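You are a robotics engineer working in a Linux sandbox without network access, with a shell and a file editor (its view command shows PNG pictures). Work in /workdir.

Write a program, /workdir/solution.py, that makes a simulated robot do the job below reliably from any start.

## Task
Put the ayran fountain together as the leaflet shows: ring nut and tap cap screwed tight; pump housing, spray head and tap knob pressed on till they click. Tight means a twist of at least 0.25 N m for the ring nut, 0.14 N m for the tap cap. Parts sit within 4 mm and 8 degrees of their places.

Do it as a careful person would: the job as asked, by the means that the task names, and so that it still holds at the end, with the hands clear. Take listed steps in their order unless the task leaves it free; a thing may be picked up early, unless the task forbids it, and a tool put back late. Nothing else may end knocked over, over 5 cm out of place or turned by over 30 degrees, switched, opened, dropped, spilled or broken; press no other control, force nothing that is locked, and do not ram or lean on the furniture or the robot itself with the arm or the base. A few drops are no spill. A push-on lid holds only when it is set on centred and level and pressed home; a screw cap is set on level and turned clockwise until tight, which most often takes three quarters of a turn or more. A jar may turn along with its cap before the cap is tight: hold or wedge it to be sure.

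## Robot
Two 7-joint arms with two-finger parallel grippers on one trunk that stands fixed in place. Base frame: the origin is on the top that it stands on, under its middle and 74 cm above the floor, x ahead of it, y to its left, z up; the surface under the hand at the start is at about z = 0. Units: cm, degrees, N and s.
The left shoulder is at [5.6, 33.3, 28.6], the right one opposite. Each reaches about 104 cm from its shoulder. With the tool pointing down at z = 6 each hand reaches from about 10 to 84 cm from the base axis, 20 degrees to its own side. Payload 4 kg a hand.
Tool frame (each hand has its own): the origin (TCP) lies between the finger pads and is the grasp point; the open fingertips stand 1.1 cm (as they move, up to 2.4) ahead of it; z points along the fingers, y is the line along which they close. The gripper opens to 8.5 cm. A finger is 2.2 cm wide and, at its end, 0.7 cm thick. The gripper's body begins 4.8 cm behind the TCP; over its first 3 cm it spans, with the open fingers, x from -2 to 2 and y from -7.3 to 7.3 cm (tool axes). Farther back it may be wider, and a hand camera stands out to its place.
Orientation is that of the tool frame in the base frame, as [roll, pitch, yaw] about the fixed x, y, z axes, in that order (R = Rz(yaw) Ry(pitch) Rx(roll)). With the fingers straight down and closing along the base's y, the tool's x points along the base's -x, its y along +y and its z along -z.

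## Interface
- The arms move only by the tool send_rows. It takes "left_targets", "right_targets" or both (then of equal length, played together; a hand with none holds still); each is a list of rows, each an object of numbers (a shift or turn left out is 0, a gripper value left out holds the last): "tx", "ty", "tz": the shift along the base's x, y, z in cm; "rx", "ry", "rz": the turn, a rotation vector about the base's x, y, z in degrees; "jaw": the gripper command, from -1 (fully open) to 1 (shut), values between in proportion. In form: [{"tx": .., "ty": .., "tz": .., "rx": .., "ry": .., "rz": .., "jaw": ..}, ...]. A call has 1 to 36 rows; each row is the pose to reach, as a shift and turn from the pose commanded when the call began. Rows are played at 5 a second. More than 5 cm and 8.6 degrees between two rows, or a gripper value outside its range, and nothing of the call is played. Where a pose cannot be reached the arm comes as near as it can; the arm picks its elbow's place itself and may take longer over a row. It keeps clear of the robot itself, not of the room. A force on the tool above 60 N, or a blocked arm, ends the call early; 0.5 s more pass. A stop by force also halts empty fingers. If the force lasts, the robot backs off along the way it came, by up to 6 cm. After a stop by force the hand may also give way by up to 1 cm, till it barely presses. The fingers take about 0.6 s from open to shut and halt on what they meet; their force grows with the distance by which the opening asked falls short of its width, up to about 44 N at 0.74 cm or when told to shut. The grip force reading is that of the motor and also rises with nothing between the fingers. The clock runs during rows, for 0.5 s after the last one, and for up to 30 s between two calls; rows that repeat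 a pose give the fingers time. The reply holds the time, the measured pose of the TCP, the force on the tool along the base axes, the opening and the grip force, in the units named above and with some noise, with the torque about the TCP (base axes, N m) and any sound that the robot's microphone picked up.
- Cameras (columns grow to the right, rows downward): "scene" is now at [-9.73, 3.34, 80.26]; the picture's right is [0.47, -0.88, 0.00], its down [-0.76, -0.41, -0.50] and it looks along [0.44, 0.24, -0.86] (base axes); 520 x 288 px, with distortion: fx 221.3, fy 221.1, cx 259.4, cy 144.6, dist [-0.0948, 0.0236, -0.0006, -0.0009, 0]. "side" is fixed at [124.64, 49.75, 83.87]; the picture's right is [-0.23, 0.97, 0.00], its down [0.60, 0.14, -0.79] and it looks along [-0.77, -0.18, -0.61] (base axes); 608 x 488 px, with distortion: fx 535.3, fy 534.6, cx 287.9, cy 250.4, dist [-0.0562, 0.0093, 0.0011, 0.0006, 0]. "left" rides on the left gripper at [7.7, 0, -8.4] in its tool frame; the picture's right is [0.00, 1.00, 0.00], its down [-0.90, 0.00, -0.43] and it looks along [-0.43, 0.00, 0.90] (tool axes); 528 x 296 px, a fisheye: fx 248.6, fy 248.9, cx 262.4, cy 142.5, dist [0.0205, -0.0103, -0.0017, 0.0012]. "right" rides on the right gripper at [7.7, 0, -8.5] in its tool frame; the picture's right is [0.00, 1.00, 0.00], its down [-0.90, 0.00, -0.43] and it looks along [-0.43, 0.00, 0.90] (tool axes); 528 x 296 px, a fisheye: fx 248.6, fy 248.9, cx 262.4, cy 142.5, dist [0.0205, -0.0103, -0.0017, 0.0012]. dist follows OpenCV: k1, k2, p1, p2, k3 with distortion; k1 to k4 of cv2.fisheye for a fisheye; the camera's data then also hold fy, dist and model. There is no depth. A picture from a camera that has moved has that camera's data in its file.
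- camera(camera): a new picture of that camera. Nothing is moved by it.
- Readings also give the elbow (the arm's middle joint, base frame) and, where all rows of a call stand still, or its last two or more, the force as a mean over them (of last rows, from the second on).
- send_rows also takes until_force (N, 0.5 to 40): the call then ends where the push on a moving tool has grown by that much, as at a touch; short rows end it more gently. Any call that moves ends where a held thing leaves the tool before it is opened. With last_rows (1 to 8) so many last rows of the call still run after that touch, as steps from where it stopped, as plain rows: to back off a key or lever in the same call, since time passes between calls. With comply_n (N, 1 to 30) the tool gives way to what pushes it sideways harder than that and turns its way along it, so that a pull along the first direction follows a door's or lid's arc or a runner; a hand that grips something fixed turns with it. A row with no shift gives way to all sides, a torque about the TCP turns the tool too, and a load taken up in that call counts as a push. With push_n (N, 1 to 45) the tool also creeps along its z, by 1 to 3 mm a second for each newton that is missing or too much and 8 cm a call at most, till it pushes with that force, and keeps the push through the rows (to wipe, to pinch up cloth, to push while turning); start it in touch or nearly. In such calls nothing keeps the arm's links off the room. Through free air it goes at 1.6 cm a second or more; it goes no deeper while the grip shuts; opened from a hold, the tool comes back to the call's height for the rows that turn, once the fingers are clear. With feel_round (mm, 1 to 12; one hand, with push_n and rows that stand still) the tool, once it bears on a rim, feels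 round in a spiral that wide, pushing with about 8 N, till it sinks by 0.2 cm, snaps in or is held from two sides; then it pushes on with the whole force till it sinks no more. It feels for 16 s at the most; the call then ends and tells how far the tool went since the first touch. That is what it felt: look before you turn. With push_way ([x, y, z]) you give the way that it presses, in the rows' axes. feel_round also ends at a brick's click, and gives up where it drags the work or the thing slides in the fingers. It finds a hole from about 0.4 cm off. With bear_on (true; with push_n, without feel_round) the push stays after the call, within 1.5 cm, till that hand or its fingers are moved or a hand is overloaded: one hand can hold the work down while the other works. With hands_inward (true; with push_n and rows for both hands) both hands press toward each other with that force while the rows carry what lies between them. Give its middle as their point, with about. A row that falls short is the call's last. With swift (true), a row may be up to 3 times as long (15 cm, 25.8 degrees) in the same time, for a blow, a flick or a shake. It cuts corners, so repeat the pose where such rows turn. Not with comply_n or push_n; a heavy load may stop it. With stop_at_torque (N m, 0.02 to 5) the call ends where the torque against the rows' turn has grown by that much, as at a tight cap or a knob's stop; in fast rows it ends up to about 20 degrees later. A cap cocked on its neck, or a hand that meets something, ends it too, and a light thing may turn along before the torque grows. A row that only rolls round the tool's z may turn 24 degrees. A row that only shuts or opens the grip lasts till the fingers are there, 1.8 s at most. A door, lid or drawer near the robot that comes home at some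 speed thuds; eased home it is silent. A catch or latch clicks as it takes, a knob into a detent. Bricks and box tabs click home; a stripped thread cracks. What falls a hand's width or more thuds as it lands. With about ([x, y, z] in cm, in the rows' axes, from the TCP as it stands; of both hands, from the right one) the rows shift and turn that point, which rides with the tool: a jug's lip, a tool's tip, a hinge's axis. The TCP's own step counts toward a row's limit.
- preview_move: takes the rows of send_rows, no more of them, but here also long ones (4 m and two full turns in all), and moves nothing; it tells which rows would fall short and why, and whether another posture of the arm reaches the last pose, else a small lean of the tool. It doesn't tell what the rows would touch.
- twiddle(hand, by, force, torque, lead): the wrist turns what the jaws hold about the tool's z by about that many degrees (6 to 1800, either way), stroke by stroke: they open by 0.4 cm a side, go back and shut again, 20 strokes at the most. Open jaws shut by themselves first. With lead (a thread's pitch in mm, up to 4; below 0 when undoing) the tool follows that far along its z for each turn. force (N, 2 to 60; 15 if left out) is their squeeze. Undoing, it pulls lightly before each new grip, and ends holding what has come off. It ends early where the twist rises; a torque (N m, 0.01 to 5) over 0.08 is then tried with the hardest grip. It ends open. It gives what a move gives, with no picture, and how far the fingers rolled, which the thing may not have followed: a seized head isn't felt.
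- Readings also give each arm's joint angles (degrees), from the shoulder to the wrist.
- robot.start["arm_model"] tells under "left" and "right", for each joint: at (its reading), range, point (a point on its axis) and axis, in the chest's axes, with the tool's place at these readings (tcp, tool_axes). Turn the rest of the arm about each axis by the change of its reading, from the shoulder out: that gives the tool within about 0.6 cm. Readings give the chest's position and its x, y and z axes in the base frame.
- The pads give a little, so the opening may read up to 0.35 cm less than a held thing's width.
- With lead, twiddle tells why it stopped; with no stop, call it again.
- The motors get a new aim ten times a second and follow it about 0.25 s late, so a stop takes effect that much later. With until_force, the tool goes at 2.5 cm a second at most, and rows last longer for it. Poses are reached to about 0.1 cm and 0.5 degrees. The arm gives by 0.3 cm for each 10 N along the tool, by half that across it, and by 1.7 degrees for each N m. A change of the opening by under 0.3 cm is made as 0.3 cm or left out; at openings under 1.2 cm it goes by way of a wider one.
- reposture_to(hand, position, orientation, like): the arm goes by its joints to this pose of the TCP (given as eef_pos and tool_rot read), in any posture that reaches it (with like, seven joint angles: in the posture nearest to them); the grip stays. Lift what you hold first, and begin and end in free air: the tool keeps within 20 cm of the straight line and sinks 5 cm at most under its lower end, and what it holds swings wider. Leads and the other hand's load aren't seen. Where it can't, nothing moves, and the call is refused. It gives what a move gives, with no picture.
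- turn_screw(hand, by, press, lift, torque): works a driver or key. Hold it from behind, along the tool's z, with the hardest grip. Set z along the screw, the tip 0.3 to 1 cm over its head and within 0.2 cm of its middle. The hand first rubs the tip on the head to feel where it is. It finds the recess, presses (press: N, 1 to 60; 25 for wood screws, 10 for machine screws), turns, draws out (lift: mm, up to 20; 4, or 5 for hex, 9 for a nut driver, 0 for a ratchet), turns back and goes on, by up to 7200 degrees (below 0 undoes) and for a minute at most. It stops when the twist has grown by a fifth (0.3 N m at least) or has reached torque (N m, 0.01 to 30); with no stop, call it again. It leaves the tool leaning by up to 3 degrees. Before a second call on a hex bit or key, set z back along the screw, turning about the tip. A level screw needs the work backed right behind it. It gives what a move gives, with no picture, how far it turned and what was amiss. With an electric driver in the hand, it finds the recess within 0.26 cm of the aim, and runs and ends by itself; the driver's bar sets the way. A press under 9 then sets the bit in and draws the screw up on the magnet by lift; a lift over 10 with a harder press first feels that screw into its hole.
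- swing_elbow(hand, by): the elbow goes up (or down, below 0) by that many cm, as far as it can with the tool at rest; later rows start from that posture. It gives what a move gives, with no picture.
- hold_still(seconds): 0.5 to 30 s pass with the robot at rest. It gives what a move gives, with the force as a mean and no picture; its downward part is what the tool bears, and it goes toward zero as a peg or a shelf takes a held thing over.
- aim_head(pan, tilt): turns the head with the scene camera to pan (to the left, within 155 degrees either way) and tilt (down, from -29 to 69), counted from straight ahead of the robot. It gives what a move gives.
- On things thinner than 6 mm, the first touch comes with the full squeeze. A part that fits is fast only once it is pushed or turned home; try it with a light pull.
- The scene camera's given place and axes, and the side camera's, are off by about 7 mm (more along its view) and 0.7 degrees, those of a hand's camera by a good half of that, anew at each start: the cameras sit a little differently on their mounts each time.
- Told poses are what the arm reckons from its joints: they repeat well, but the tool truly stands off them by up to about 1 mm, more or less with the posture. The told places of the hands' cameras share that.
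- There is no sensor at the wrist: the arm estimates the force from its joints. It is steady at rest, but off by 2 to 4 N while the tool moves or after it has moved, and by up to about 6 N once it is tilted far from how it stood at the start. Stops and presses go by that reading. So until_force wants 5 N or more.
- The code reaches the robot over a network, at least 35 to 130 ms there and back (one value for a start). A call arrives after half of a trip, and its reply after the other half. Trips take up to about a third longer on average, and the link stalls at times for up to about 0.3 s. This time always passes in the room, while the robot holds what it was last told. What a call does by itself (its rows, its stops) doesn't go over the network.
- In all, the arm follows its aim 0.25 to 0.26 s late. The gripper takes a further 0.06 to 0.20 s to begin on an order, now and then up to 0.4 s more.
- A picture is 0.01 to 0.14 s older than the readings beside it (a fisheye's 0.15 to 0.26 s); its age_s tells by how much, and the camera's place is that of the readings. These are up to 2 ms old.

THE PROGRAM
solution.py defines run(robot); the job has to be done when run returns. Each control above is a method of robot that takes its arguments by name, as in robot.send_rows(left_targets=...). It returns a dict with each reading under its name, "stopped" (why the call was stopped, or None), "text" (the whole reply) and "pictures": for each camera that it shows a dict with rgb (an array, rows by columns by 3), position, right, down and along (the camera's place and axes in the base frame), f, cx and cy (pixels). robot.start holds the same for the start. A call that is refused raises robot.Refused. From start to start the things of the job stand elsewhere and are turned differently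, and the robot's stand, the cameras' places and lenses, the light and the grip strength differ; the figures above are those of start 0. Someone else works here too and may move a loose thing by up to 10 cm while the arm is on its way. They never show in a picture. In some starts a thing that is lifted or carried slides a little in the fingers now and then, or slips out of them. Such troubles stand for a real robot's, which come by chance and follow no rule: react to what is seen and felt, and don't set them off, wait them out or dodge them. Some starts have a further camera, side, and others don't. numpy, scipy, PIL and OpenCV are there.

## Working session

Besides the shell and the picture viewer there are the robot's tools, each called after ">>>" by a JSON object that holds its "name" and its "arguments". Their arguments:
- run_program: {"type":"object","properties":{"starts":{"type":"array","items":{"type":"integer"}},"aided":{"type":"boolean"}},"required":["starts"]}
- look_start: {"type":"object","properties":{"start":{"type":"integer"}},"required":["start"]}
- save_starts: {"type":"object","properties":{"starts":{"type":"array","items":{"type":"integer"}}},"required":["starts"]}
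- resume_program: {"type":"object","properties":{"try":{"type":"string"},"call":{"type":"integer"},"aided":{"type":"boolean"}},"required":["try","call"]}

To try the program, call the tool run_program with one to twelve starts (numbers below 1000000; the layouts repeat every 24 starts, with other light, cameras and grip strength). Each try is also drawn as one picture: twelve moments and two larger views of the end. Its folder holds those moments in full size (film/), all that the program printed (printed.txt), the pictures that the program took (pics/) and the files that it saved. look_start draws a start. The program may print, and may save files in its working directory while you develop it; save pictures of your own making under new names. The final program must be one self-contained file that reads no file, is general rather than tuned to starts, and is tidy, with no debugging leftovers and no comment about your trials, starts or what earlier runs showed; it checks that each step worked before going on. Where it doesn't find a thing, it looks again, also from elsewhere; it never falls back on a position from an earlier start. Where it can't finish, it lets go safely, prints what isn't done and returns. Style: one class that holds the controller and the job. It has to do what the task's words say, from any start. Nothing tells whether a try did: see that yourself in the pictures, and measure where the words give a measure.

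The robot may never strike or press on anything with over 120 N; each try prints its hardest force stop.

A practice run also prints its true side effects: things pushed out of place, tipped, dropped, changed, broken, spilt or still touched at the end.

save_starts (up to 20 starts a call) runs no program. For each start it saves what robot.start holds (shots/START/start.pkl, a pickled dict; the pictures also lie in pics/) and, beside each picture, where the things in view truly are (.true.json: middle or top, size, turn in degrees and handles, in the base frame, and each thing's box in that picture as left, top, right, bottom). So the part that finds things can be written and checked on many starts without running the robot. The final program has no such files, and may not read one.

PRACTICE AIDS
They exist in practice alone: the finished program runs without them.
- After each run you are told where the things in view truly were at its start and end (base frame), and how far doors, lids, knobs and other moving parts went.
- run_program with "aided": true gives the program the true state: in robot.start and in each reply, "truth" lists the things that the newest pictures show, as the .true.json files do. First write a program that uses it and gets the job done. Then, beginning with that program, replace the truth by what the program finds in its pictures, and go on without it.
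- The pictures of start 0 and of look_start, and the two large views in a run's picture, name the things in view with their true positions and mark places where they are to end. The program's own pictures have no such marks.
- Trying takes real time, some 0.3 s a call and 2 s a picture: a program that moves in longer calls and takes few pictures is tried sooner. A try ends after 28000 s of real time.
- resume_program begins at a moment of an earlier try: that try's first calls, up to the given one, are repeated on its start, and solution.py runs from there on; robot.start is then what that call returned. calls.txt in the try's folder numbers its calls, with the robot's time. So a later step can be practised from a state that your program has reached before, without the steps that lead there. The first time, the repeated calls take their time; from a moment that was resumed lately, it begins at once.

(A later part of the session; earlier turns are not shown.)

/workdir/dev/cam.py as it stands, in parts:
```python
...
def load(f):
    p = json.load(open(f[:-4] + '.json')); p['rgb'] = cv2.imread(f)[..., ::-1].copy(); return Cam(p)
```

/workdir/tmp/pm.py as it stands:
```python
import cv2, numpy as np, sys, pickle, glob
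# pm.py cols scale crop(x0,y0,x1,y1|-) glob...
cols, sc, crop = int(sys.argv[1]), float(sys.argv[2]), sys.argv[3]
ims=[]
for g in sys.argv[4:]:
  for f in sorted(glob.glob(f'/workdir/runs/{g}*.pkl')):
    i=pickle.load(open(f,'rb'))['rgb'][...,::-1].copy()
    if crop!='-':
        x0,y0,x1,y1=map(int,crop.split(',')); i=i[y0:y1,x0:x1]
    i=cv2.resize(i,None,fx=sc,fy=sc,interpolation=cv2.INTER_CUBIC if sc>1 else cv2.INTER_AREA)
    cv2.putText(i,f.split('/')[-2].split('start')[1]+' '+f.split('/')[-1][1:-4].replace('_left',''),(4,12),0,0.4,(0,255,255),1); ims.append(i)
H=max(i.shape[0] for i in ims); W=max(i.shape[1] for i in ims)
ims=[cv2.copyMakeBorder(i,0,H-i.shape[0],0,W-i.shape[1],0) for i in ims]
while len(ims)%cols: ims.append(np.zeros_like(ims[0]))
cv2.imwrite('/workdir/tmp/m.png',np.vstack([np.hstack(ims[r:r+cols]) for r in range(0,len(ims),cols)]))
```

View /workdir/tmp/m0.png

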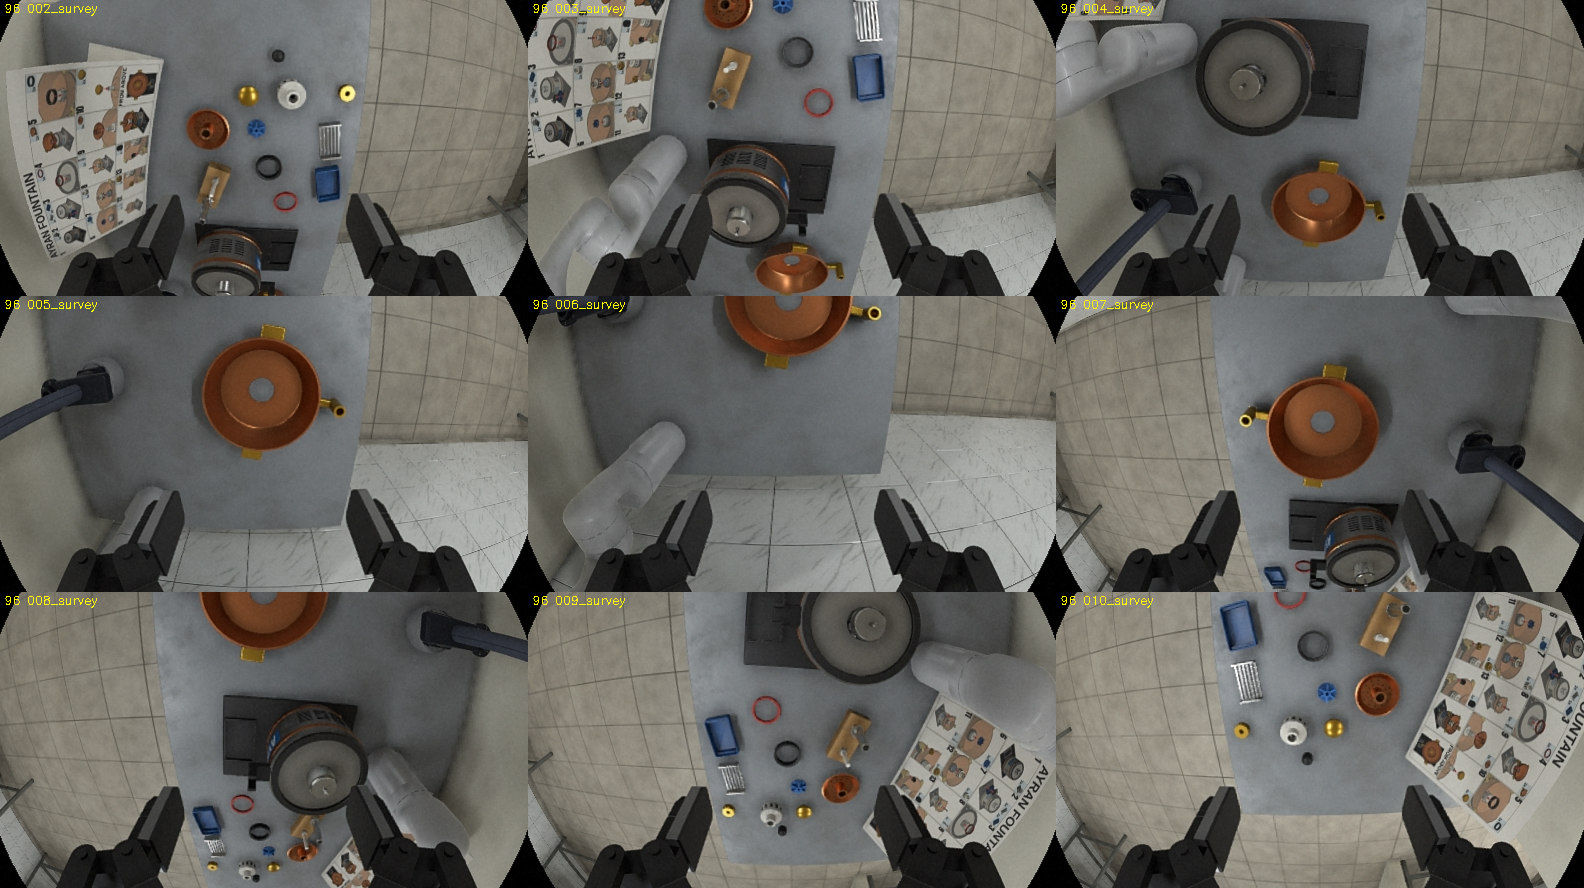

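View /workdir/tmp/m1.png

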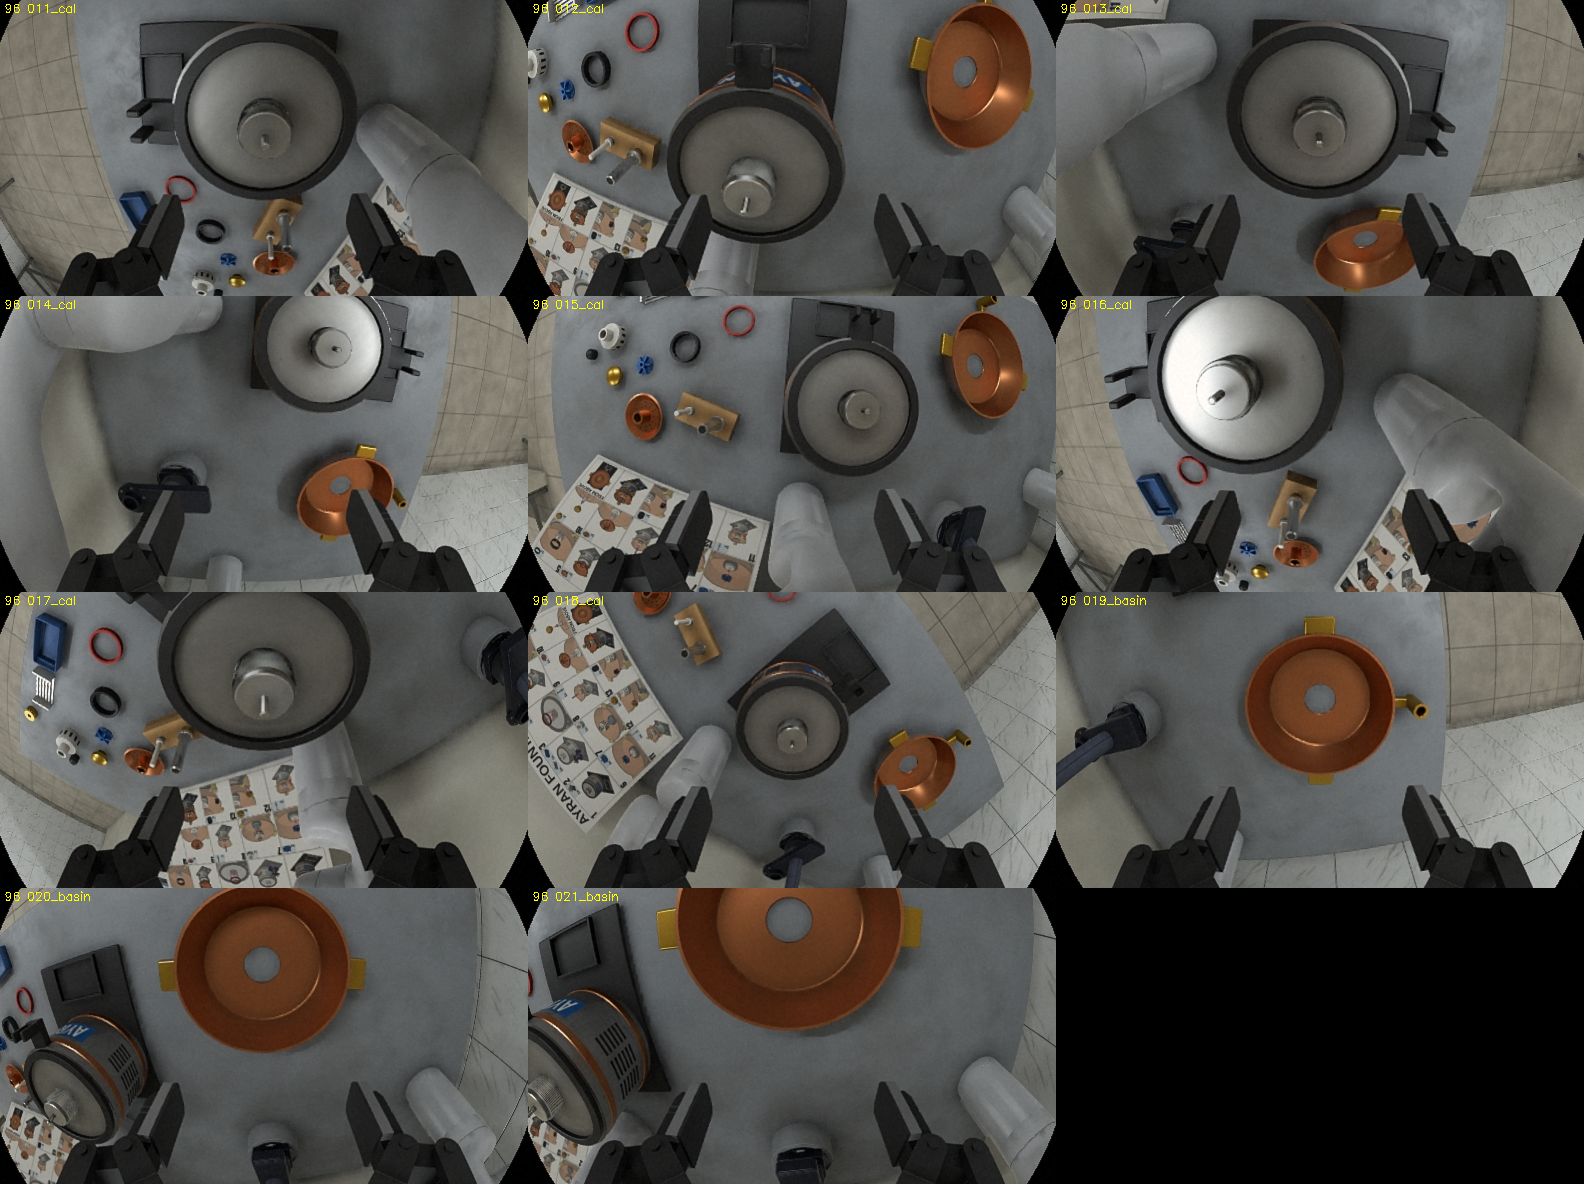

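```bash
cd /workdir; python tmp/pm.py 4 1 66,0,462,296 '018_start97/p*-high' '018_start97/p*-low'; cp tmp/m.png tmp/m0.png; python tmp/pm.py 4 1 66,0,462,296 '013*/p*hover' '013*/p*up' '014*/p*hover' '014*/p*up' '016*/p*hover' '016*/p*up' '017*/p*hover' '017*/p*up' '015*/p*'; cp tmp/m.png tmp/m1.png; ls runs/00[4-9]* runs/01[0-7]* | grep -E 'pkl|runs' | tr '\n' ' '
```

```text
runs/004_start7: p001_side_.pkl p002_left_cal.pkl p003_left_cal.pkl p004_left_cal.pkl p005_left_cal.pkl p006_left_cal.pkl p007_left_driptray.pkl p008_left_dripgrid.pkl p009_left_tapcap.pkl p010_left_tapknob.pkl p011_left_pumphousing.pkl p012_left_sprayhead.pkl p013_left_frothdish.pkl p014_left_impeller.pkl p015_left_ringnut.pkl p016_left_block.pkl p017_left_gasket.pkl p018_left_driptray.pkl p019_left_dripgrid.pkl p020_left_tapcap.pkl p021_left_tapknob.pkl p022_left_pumphousing.pkl p023_left_sprayhead.pkl p024_left_frothdish.pkl p025_left_impeller.pkl p026_left_ringnut.pkl p027_left_block.pkl p028_left_gasket.pkl p029_left_block.pkl p030_left_boss.pkl p031_left_boss.pkl p032_left_boss.pkl p033_left_boss.pkl p034_left_boss.pkl p035_left_fork.pkl p036_left_fork.pkl p037_left_seat.pkl p038_right_basin.pkl p039_right_basin.pkl p040_right_basin.pkl p041_right_tap.pkl p042_right_tap.pkl p043_right_tap.pkl runs/005_start7: p001_left_drip tray.pkl p002_left_above.pkl p003_left_grip.pkl p004_left_hover.pkl p005_left_set.pkl p006_right_.pkl p007_left_done.pkl p008_left_drip grid.pkl p009_left_above.pkl p010_left_grip.pkl p011_left_hover.pkl p012_left_set.pkl p013_right_.pkl p014_left_done.pkl p015_left_gasket.pkl p016_left_grip.pkl p017_left_grip.pkl p018_left_up.pkl p019_left_hover.pkl p020_left_set.pkl p021_left_done.pkl runs/006_start7: p001_left_above.pkl p002_left_hover.pkl p003_left_done.pkl p004_left_above.pkl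 p005_left_hover.pkl p006_left_done.pkl p007_left_up5.8.pkl p008_left_up5.4.pkl p009_left_up5.1.pkl p010_left_up4.8.pkl runs/007_start7: p001_left_up5.1.pkl p002_left_up4.7.pkl p003_left_up4.2.pkl p004_left_hover.pkl p005_left_set.pkl p006_left_done.pkl runs/008_start7: p001_left_grip.pkl p002_left_up.pkl p003_left_hover.pkl p004_left_set.pkl p005_left_open.pkl p006_left_done.pkl p007_left_basin.pkl p008_right_basin.pkl p009_left_lift.pkl p010_left_over.pkl p011_side_.pkl p012_left_over.pkl p013_left_set.pkl p014_left_done.pkl runs/009_start7: p001_left_side.pkl p002_left_push.pkl p003_left_push.pkl p004_left_push.pkl p005_left_push.pkl p006_left_done.pkl p007_left_side.pkl runs/010_start7: p001_left_over.pkl p002_left_over.pkl p003_left_set.pkl p004_left_done.pkl p005_left_basin.pkl p006_left_basin.pkl p007_side_.pkl p008_left_grip.pkl p009_left_up.pkl p010_left_hover.pkl p011_left_set.pkl runs/011_start7: p001_left_tw.pkl p002_left_tw.pkl p003_left_tw.pkl p004_left_tw.pkl p005_left_tw.pkl p006_left_tw.pkl runs/012_start7: p001_left_tw.pkl p002_left_tw.pkl p003_left_tw.pkl p004_left_tw.pkl runs/013_start7: p001_left_nut.pkl p002_left_grip.pkl p003_left_up.pkl p004_left_hover.pkl p005_left_set.pkl p006_left_done.pkl p007_left_grip.pkl p008_left_up.pkl p009_left_hover.pkl p010_left_set.pkl p011_left_push.pkl p012_left_push.pkl p013_left_push.pkl p014_left_push.pkl p015_left_done.pkl runs/014_start7: p001_left_grip.pkl p002_left_up.pkl p003_left_hover.pkl p004_left_set.pkl p005_left_push.pkl p006_left_push.pkl p007_left_done.pkl p008_left_grip.pkl p009_left_up.pkl p010_left_hover.pkl p011_left_set.pkl p012_left_done.pkl p013_left_grip.pkl p014_left_up.pkl p015_left_hover.pkl p016_left_set.pkl p017_left_done.pkl p018_left_push.pkl p019_left_push.pkl p020_left_done.pkl p021_side_.pkl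 runs/015_start7: p001_left_tap.pkl p002_left_tap.pkl p003_left_tap.pkl p004_left_tap.pkl p005_left_tap.pkl p006_left_tap.pkl runs/016_start7: p001_left_grip.pkl p002_left_up.pkl p003_left_hover.pkl p004_left_set.pkl p005_left_done.pkl p006_left_stem.pkl p007_left_stem.pkl p008_left_stem.pkl p009_left_grip.pkl p010_left_up.pkl p011_left_hover.pkl p012_left_set.pkl p013_left_tw.pkl p014_left_tw.pkl p015_left_tw.pkl p016_left_tw.pkl p017_left_tw.pkl p018_left_tw.pkl p019_left_tw.pkl p020_left_tw.pkl p021_left_done.pkl p022_left_grip.pkl p023_left_up.pkl p024_left_hover.pkl p025_left_set.pkl p026_left_done.pkl p027_left_push.pkl p028_left_push.pkl p029_left_push.pkl p030_left_push.pkl p031_left_done.pkl p032_side_.pkl runs/017_start7: p001_left_push.pkl p002_left_push.pkl p003_left_done.pkl p004_left_push.pkl p005_left_stem.pkl p006_left_stem.pkl p007_left_stem.pkl p008_left_grip.pkl p009_left_up.pkl p010_left_hover.pkl p011_left_set.pkl p012_left_tw.pkl p013_left_tw.pkl p014_left_tw.pkl p015_left_done.pkl p016_left_grip.pkl p017_left_up.pkl p018_left_hover.pkl p019_left_set.pkl p020_left_done.pkl p021_left_push.pkl p022_left_push.pkl p023_left_push.pkl p024_left_done.pkl p025_side_.pkl 
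```

View /workdir/tmp/m0.png

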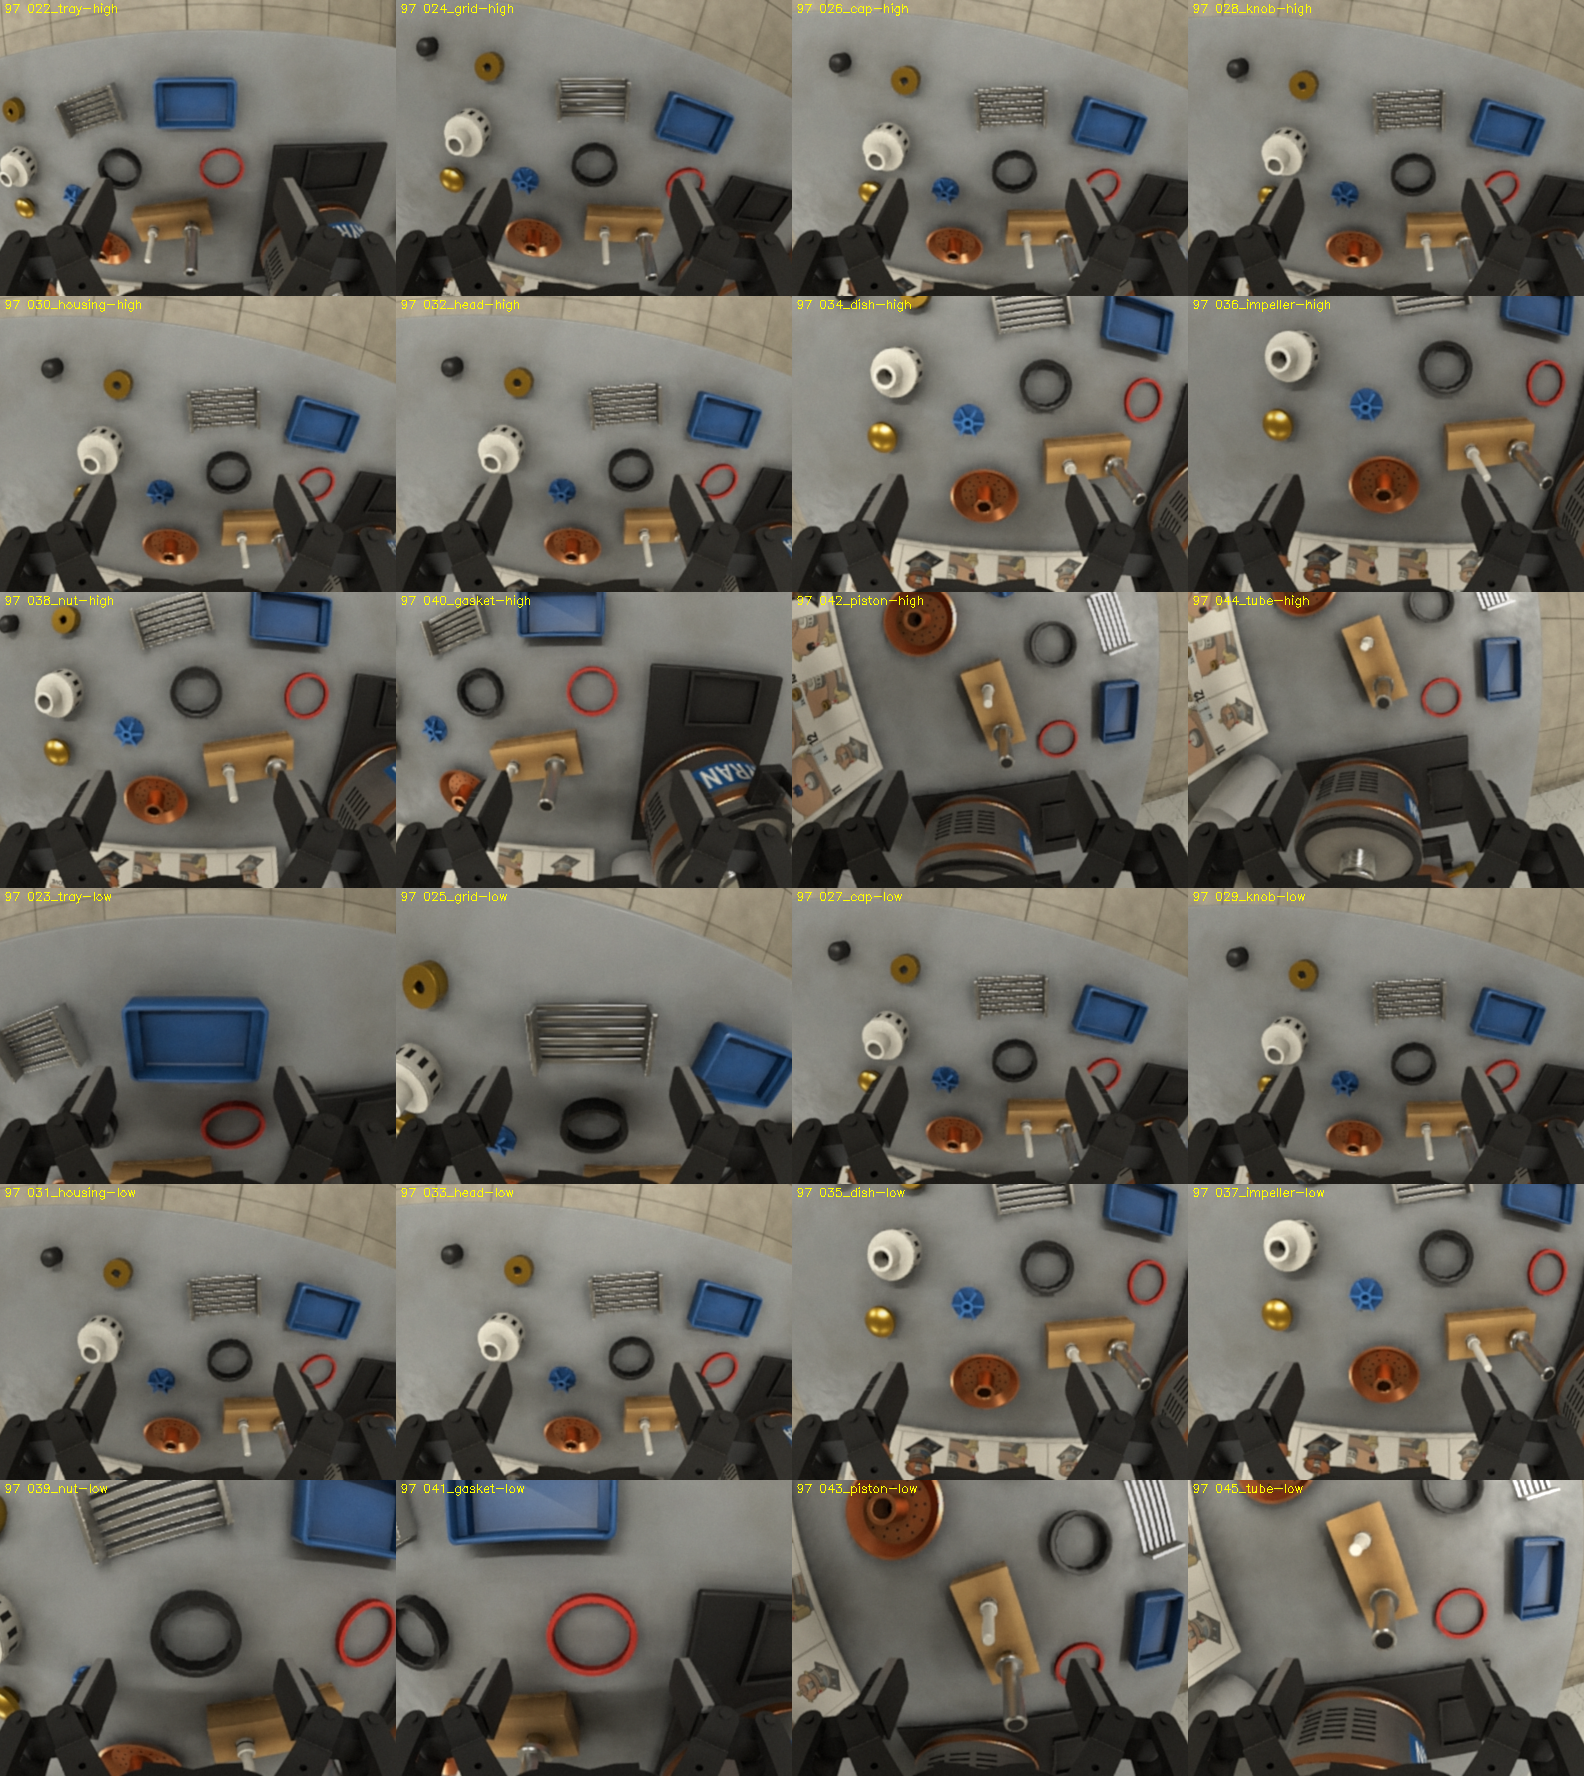

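View /workdir/tmp/m1.png

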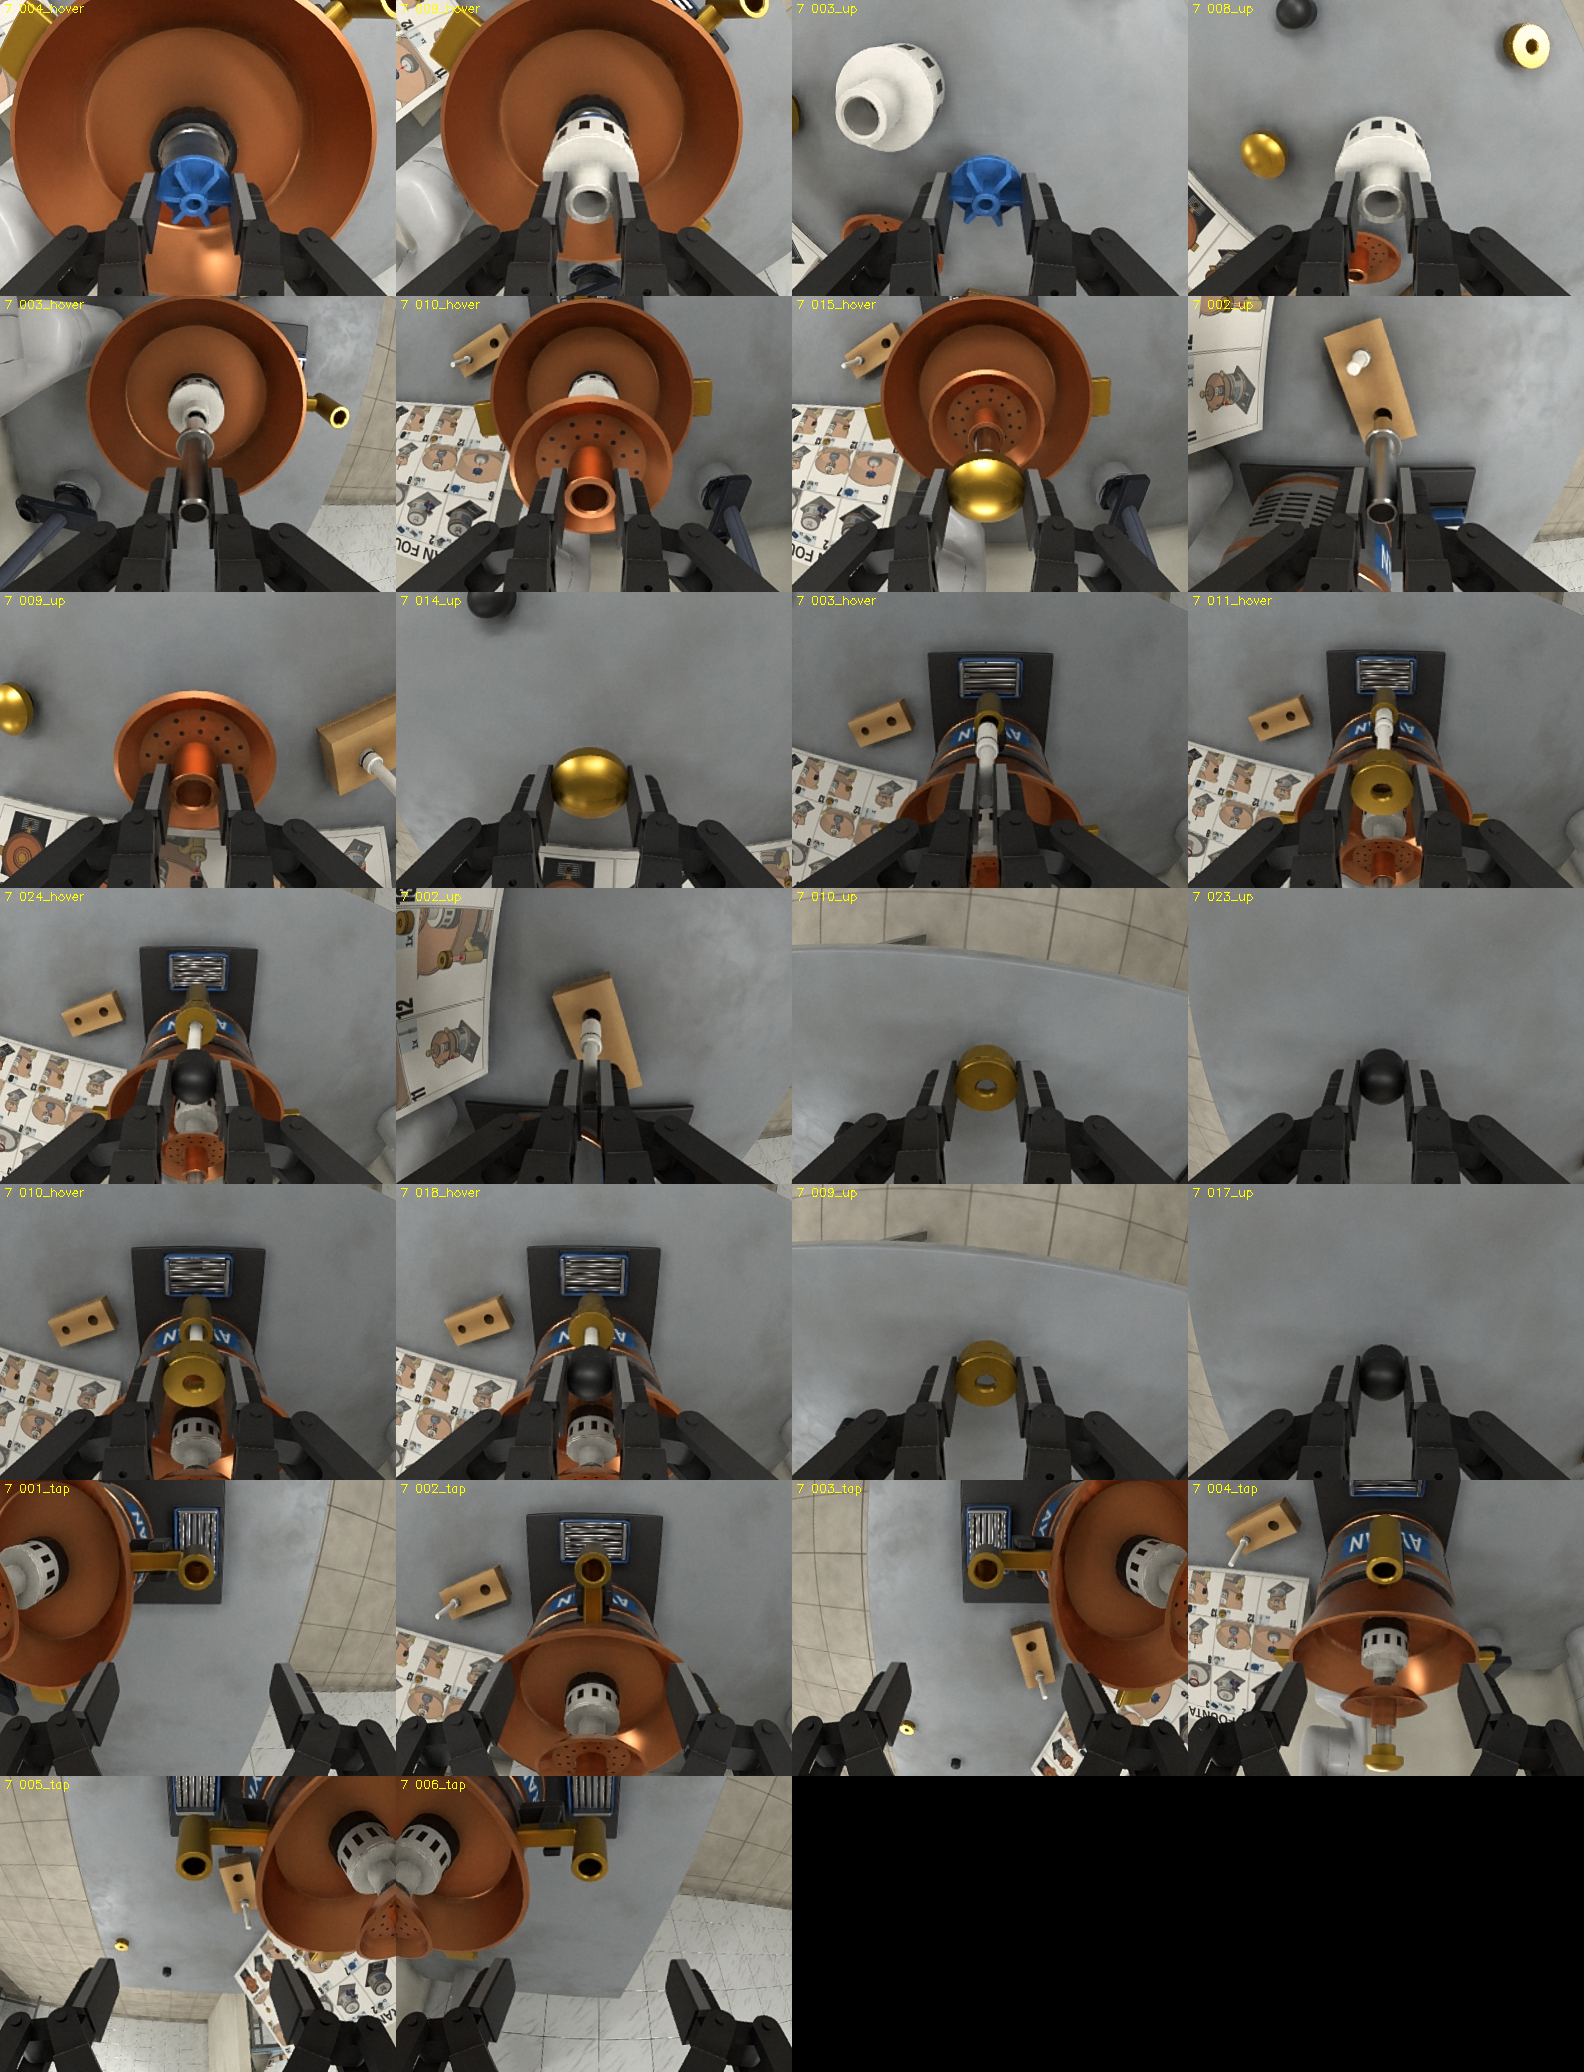

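```bash
cd /workdir; for r in 005 008 009 010 013; do echo == $r; sed -n '/^def run/,$p' runs/${r}_start7/solution.py; done; python - <<'E'
import pickle
s=pickle.load(open('shots/0/start.pkl','rb'))
print(s.keys()); 
for k,v in s['arm_model'].items(): print(k, v)
E
```

```text
== 005
def run(robot):
    b = Base(robot); h = 'left'
    AX = np.array([23.085, 27.413, 0]); FA = 7.0
    def tr(n): t = b.truth[n]; print('   truth', n, t['centre'], t['yaw'], t['tilt'], t['foot_top_z']); return t
    b.move('right', [48, 5, 22], -270, -30)
    b.move(h, [45, 52, 25], -173)
    for w in (7, 5, 3, 1.6): b.jaw(h, J(w)); b.show(h, f'jaw{w}')
    for n, off, top, depth, seat in (('drip tray', 4.35, 2.2, 0.4, 1.0), ('drip grid', 3.88, 2.0, 0.65, 2.4)):
        b.look(h, n); t = tr(n); c = np.array(t['centre']); c[2] = 0; a = t['yaw'] - 90
        R = down(a - 180, -18)
        g = c + U(a + 90) * off * (1 if n == 'drip grid' else -1) + Z * (top - depth) - R.apply([0, 0, 2.42])
        b.move(h, g + Z * 8, a - 180, -18, jaw=J(1.8), hold=1); b.look(h, 'above')
        t = tr(n); c = np.array(t['centre']); c[2] = 0; a = t['yaw'] - 90
        g = c + U(a + 90) * off * (1 if n == 'drip grid' else -1) + Z * (top - depth) - R.apply([0, 0, 2.42])
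        b.move(h, g + Z * 2, a - 180, -18, hold=1); b.move(h, g, a - 180, -18, step=0.4, until_force=6); b.show(h, 'down')
        b.jaw(h, 1); b.show(h, 'grip'); b.look(h, 'grip'); tr(n)
        rel = Rot.from_euler('z', FA - a, degrees=True).apply(b.pos(h) - c)
        b.move(h, g + Z * 6, a - 180, -18, step=1.5); b.show(h, 'up')
        p = AX + U(FA) * 14.6 + Z * seat + rel
        b.move(h, p + Z * 5, FA - 180, -18, hold=1, step=2); b.look(h, 'hover'); tr(n)
        b.move(h, p + Z * 1.5, FA - 180, -18, step=1); b.show(h, 'near')
        b.move(h, p - Z * 0.6, FA - 180, -18, step=0.1, until_force=6); b.show(h, f'set {p.round(2)}')
        b.look(h, 'set'); b.look('right'); tr(n)
        b.jaw(h, J(1.4)); b.show(h, 'open')
        b.move(h, b.pos(h) + R.apply([0, 0, -5]), FA - 180, -18, step=1); b.move(h, b.pos(h) + U(FA) * 5 + Z * 8, FA - 180, -18, jaw=-1); b.look(h, 'done'); tr(n)
        b.move(h, [48, 55, 18], -173)
    # gasket
    c = np.array([38.73, 46.0, 0]); yaw = -130
    b.move(h, c + Z * 16, yaw, jaw=J(7)); g = c + Z * (0.15 + tip(5.6))
    b.move(h, g + Z * 2, yaw, hold=1); b.move(h, g, yaw, step=0.4, until_force=6); b.show(h, 'down'); b.look(h, 'gasket')
    for w in (6.0, 5.6):
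        b.jaw(h, J(w), 4); b.show(h, f'grip{w}'); b.look(h, 'grip')
    rel = b.pos(h) - c
    b.move(h, g + Z * 22, yaw, step=2); b.show(h, 'up'); b.look(h, 'up'); tr('basin gasket')
    p = AX + Z * 13.5 + rel
    b.move(h, p + Z * 7, yaw, hold=1); b.move(h, p + Z * 4, yaw, hold=1); b.look(h, 'hover'); tr('basin gasket')
    b.move(h, p - Z * 0.3, yaw, step=0.15, until_force=6); b.show(h, f'set {p.round(2)}'); b.look(h, 'set'); tr('basin gasket')
    b.jaw(h, J(7)); b.move(h, p + Z * 12, yaw); b.look(h, 'done'); tr('basin gasket')
== 008
def run(robot):
    b = Base(robot); h = 'left'
    c = np.array([38.73, 46.0, 0]); yaw = -130
    shift(b, h, Z * 3)
    g = c + U(yaw + 90) * 2.545 + Z * (0.3 + 2.42)
    b.move(h, g + Z * 2, yaw, hold=1, jaw=J(2.0)); shift(b, h, g - b.pos(h), 0.5, 1)
    b.jaw(h, 1, 4); b.show(h, 'grip'); b.look(h, 'grip'); tr(b, 'basin gasket')
    rel = b.pos(h) - c
    b.move(h, g + Z * 3, yaw, step=1); b.show(h, 'up');  b.look(h, 'up'); tr(b, 'basin gasket')
    b.move(h, g + Z * 22, yaw, step=2); b.show(h, 'up')
    p = AX + Z * 16.8 + rel
    b.move(h, p + Z * 4, yaw, hold=1); shift(b, h, p + Z - b.pos(h), hold=1); b.look(h, 'hover'); tr(b, 'basin gasket')
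    shift(b, h, p - Z * 1.0 - b.pos(h), step=0.1, until_force=5); b.show(h, f'set {p.round(2)}'); b.look(h, 'set'); tr(b, 'basin gasket')
    b.jaw(h, J(1.5)); shift(b, h, Z * 4);  b.look(h, 'open'); tr(b, 'basin gasket')
    p = AX + Z * (14.3 + tip(5.0))
    b.move(h, p + Z * 5, yaw, jaw=J(5.0), hold=2); shift(b, h, p + Z * 1.2 - b.pos(h), step=0.5, until_force=6); shift(b, h, -Z * 2, step=0.1, until_force=6); b.show(h, f'feel {p.round(2)}')
    shift(b, h, Z * 10, 2, jaw=J(6)); b.look(h, 'done'); tr(b, 'basin gasket')
    # basin
    B = np.array([34.22, -1.39, 0]); a = -12.1
    gl, gr = B + U(a + 90) * 11.9 + Z * (3.6 + tip(4)), B + U(a - 90) * 11.9 + Z * (3.6 + tip(4))
    b.move('right', gr + Z * 12, a - 90, jaw=J(6)); b.move(h, gl + Z * 22, a - 90, jaw=J(6)); b.move(h, gl + Z * 12, a - 90)
    b.look(h, 'basin'); b.look('right', 'basin'); b.show(h); b.show('right')
    both(b, gl + Z * 3, gr + Z * 3); both(b, gl, gr, step=0.5, until_force=7); b.show(h); b.show('right')
    b.note(robot.send_rows(left_targets=[{'jaw': 1}] * 4, right_targets=[{'jaw': 1}] * 4)); b.show(h, 'grip'); b.show('right')
    def carry(d, dyaw=0, step=1.5, **kw):
        n = int(min(36, max(1, np.ceil(np.linalg.norm(d) / step), abs(dyaw) / 3)))
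        rows = [dict(zip(('tx', 'ty', 'tz', 'rz'), map(float, np.r_[d, dyaw] * i / n))) for i in range(1, n + 1)]
        b.note(robot.send_rows(left_targets=rows, right_targets=rows, about=list(map(float, (b.pos('left') - b.pos('right')) / 2)), **kw)); b.show(h, 'carry'); b.show('right')
    mid = lambda: (b.pos('left') + b.pos('right')) / 2
    rel = mid() - B
    carry(Z * 2, step=0.5); b.look(h, 'lift'); tr(b, 'copper basin')
    carry(Z * 18.5)
    carry(AX + rel + Z * 20.5 - mid(), FA - a); b.look(h, 'over'); b.look('side'); tr(b, 'copper basin')
    carry(AX + rel + Z * 17.8 - mid(), step=0.7, until_force=8); b.look(h, 'over'); tr(b, 'copper basin')
    carry(AX + rel + Z * 13.8 - mid(), step=0.12, until_force=8); b.look(h, 'set'); tr(b, 'copper basin'); print(mid() - rel)
    b.note(robot.send_rows(left_targets=[{'jaw': J(6)}] * 4, right_targets=[{'jaw': J(6)}] * 4))
    carry(Z * 8); b.look(h, 'done'); tr(b, 'copper basin'); tr(b, 'basin gasket')
    b.move('right', [40, -10, 32], -120)
== 009
def run(robot):
    b = Base(robot); h = 'left'; yaw=-130
    p = AX + Z * (14.3 + tip(5.0))
    b.move(h, p + Z * 5, yaw, jaw=J(5.0), hold=2)
    b.view(h, AX+Z*15, 14, -130, -35, 'side', minz=21)
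    b.move(h, p + Z * 5, yaw, jaw=J(5.0), hold=2)
    shift(b, h, p + Z * 2.7 - b.pos(h), step=0.5, until_force=6)
    for F in (10, 15, 20, 30):
        shift(b, h, -Z * 3, step=0.1, until_force=F); b.show(h, f'feel {F} {p.round(2)}'); b.look(h, 'push'); tr(b, 'basin gasket')
    shift(b, h, Z * 5, 2); b.look(h, 'done'); tr(b, 'basin gasket')
    b.view(h, AX+Z*15, 14, -130, -35, 'side', minz=21)
== 010
def run(robot):
    b = Base(robot); h = 'left'
    shift(b, h, Z * 8, 2)
    B = np.array([34.22, -1.39, 0]); a = -12.1
    gl, gr = B + U(a + 90) * 11.9 + Z * (3.6 + tip(4)), B + U(a - 90) * 11.9 + Z * (3.6 + tip(4))
    b.move('right', gr + Z * 12, a - 90, jaw=J(6)); b.move(h, gl + Z * 22, a - 90, jaw=J(6)); b.move(h, gl + Z * 12, a - 90)
    both(b, gl + Z * 3, gr + Z * 3); both(b, gl, gr, step=0.5, until_force=7); b.show(h); b.show('right')
    b.note(robot.send_rows(left_targets=[{'jaw': 1}] * 4, right_targets=[{'jaw': 1}] * 4)); b.show(h, 'grip'); b.show('right')
    def carry(d, dyaw=0, step=1.5, **kw):
        n = int(min(36, max(1, np.ceil(np.linalg.norm(d) / step), abs(dyaw) / 3)))
        rows = [dict(zip(('tx', 'ty', 'tz', 'rz'), map(float, np.r_[d, dyaw] * i / n))) for i in range(1, n + 1)]
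        b.note(robot.send_rows(left_targets=rows, right_targets=rows, about=list(map(float, (b.pos('left') - b.pos('right')) / 2)), **kw)); b.show(h, 'carry'); b.show('right')
    mid = lambda: (b.pos('left') + b.pos('right')) / 2
    rel = mid() - B
    carry(Z * 2, step=0.5)
    carry(Z * 18.5)
    carry(AX + rel + Z * 20.5 - mid(), FA - a); b.look(h, 'over'); tr(b, 'copper basin')
    carry(AX + rel + Z * 17.8 - mid(), step=0.7, until_force=8); b.look(h, 'over'); tr(b, 'copper basin')
    carry(AX + rel + Z * 13.6 - mid(), step=0.12, until_force=8); b.look(h, 'set'); tr(b, 'copper basin'); print(mid() - rel)
    b.note(robot.send_rows(left_targets=[{'jaw': J(6)}] * 4, right_targets=[{'jaw': J(6)}] * 4))
    carry(Z * 8); b.look(h, 'done'); tr(b, 'copper basin'); tr(b, 'basin gasket')
    b.move('right', [40, -10, 32], -120)
    b.view(h, AX + Z * 15, 20, -100, 0, 'basin', minz=25)
    b.view(h, AX + Z * 15, 20, -190, 0, 'basin', minz=25)
    b.look('side')
    # nut
    c = np.array([38.40, 55.32, 0]); yaw = -130
    g = c + Z * (0.45 + tip(5.8))
    b.move(h, g + Z * 26, yaw, jaw=J(7.2)); b.move(h, g + Z * 3, yaw, hold=1); shift(b, h, g - b.pos(h), 0.5, 1, until_force=8)
    b.jaw(h, 1, 4); b.show(h, 'grip'); b.look(h, 'grip'); tr(b, 'ring nut')
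    rel = b.pos(h) - c
    b.move(h, g + Z * 3, yaw, step=1); b.show(h, 'up');  b.look(h, 'up'); tr(b, 'ring nut')
    b.move(h, g + Z * 22, yaw, step=2); b.show(h, 'up')
    p = AX + Z * 16.8 + rel
    b.move(h, p + Z * 5, yaw, hold=1); shift(b, h, p + Z - b.pos(h), hold=1); b.look(h, 'hover'); tr(b, 'ring nut')
    shift(b, h, p - Z * 2.5 - b.pos(h), step=0.1, until_force=6); b.show(h, f'set {p.round(2)}'); b.look(h, 'set'); tr(b, 'ring nut')
== 013
def run(robot):
    b = Base(robot); h = 'left'
    shift(b, h, Z * 12, 2)
    b.view(h, AX + Z * 16, 16, -220, 0, 'nut', minz=22)
    rel = pick(b, 'impeller', (38.94, 63.15), 0.12, 3.8, -130, 5.2)
    put(b, 'impeller', rel, AX + Z * 18.7, 2.5, -130, safe=30)
    b.jaw(h, J(5)); shift(b, h, Z * 6, 2); b.look(h, 'done'); tr(b, 'impeller')
    rel = pick(b, 'pump housing', (37.98, 70.01), 3.6, 2.5, -130, 4.5)
    put(b, 'pump housing', rel, AX + Z * 18.7, 3.5, -130, safe=32)
    for F in (12, 20, 30, 40):
        r = shift(b, h, -Z * 1.5, step=0.1, until_force=F); b.show(h, f'press {F} foot {(b.pos(h) - rel).round(2)}'); b.look(h, 'push'); tr(b, 'pump housing')
        print(r['text'].split('head pan')[1], list(r))
    b.jaw(h, J(4)); shift(b, h, Z * 6, 2); b.look(h, 'done'); tr(b, 'pump housing')
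dict_keys(['stopped', 'text', 'clock', 'left_eef_pos', 'left_tool_rot', 'left_contact_force', 'left_ft_torque', 'left_width', 'left_grip_force', 'left_joint angles', 'left_elbow', 'right_eef_pos', 'right_tool_rot', 'right_contact_force', 'right_ft_torque', 'right_width', 'right_grip_force', 'right_joint angles', 'right_elbow', 'chest position', 'chest axes', 'head pan, tilt', 'pictures', 'arm_model'])
left {'at': [-52.86, 5.62, 21.75, 97.37, -2.12, 77.31, -105.15], 'range': [[-175.0, 175.0], [-126.0, 126.0], [-175.0, 175.0], [2.0, 145.0], [-175.0, 175.0], [-117.0, 117.0], [-175.0, 175.0]], 'point': [[6.0, 33.0, -12.83], [5.57, 33.32, 0.0], [6.31, 35.35, 20.94], [8.17, 36.83, 41.85], [14.06, 56.3, 37.29], [16.75, 66.28, 34.98], [16.77, 66.31, 18.24]], 'axis': [[0.0, 0.0, -1.0], [-0.7971, 0.6038, 0.0], [0.0592, 0.0781, 0.9952], [-0.963, 0.2669, 0.0363], [0.253, 0.9426, -0.2179], [-0.9658, 0.2593, 0.0002], [0.0003, 0.0018, -1.0]], 'slides': [False, False, False, False, False, False, False], 'tcp': [16.78, 66.33, 4.03], 'tool_axes': [[-1.0, -0.0021, -0.0003], [-0.0021, 1.0, 0.0018], [0.0003, 0.0018, -1.0]]}
right {'at': [47.18, 23.6, -0.83, 81.93, 0.36, 74.47, 131.94], 'range': [[-175.0, 175.0], [-126.0, 126.0], [-175.0, 175.0], [2.0, 145.0], [-175.0, 175.0], [-117.0, 117.0], [-175.0, 175.0]], 'point': [[6.0, -33.0, -12.83], [6.39, -33.37, 0.0], [12.59, -27.62, 19.28], [17.84, -21.02, 38.56], [30.79, -5.66, 32.99], [37.6, 1.95, 30.15], [37.59, 1.95, 13.41]], 'axis': [[0.0, 0.0, 1.0], [-0.7335, 0.6796, 0.0], [-0.2721, -0.2937, -0.9164], [-0.7425, 0.6698, 0.0058], [-0.6442, -0.7164, 0.2677], [-0.7436, 0.6686, -0.0003], [-0.0002, 0.0002, 1.0]], 'slides': [False, False, False, False, False, False, False], 'tcp': [37.6, 1.95, -0.8], 'tool_axes': [[-1.0, 0.0003, -0.0002], [0.0003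, 1.0, -0.0002], [0.0002, -0.0002, -1.0]]}
```

```bash
cd /workdir; python tmp/pm.py 3 1 - '008*/p*lift' '010*/p*over' '010*/p*set' '010*/p*basin' '010*/p*hover' '008*/p*hover' '008*/p001*' '008*/p005*' '005*/p*hover' '005*/p*done'; cp tmp/m.png tmp/m0.png
```

```text
(no output)
```

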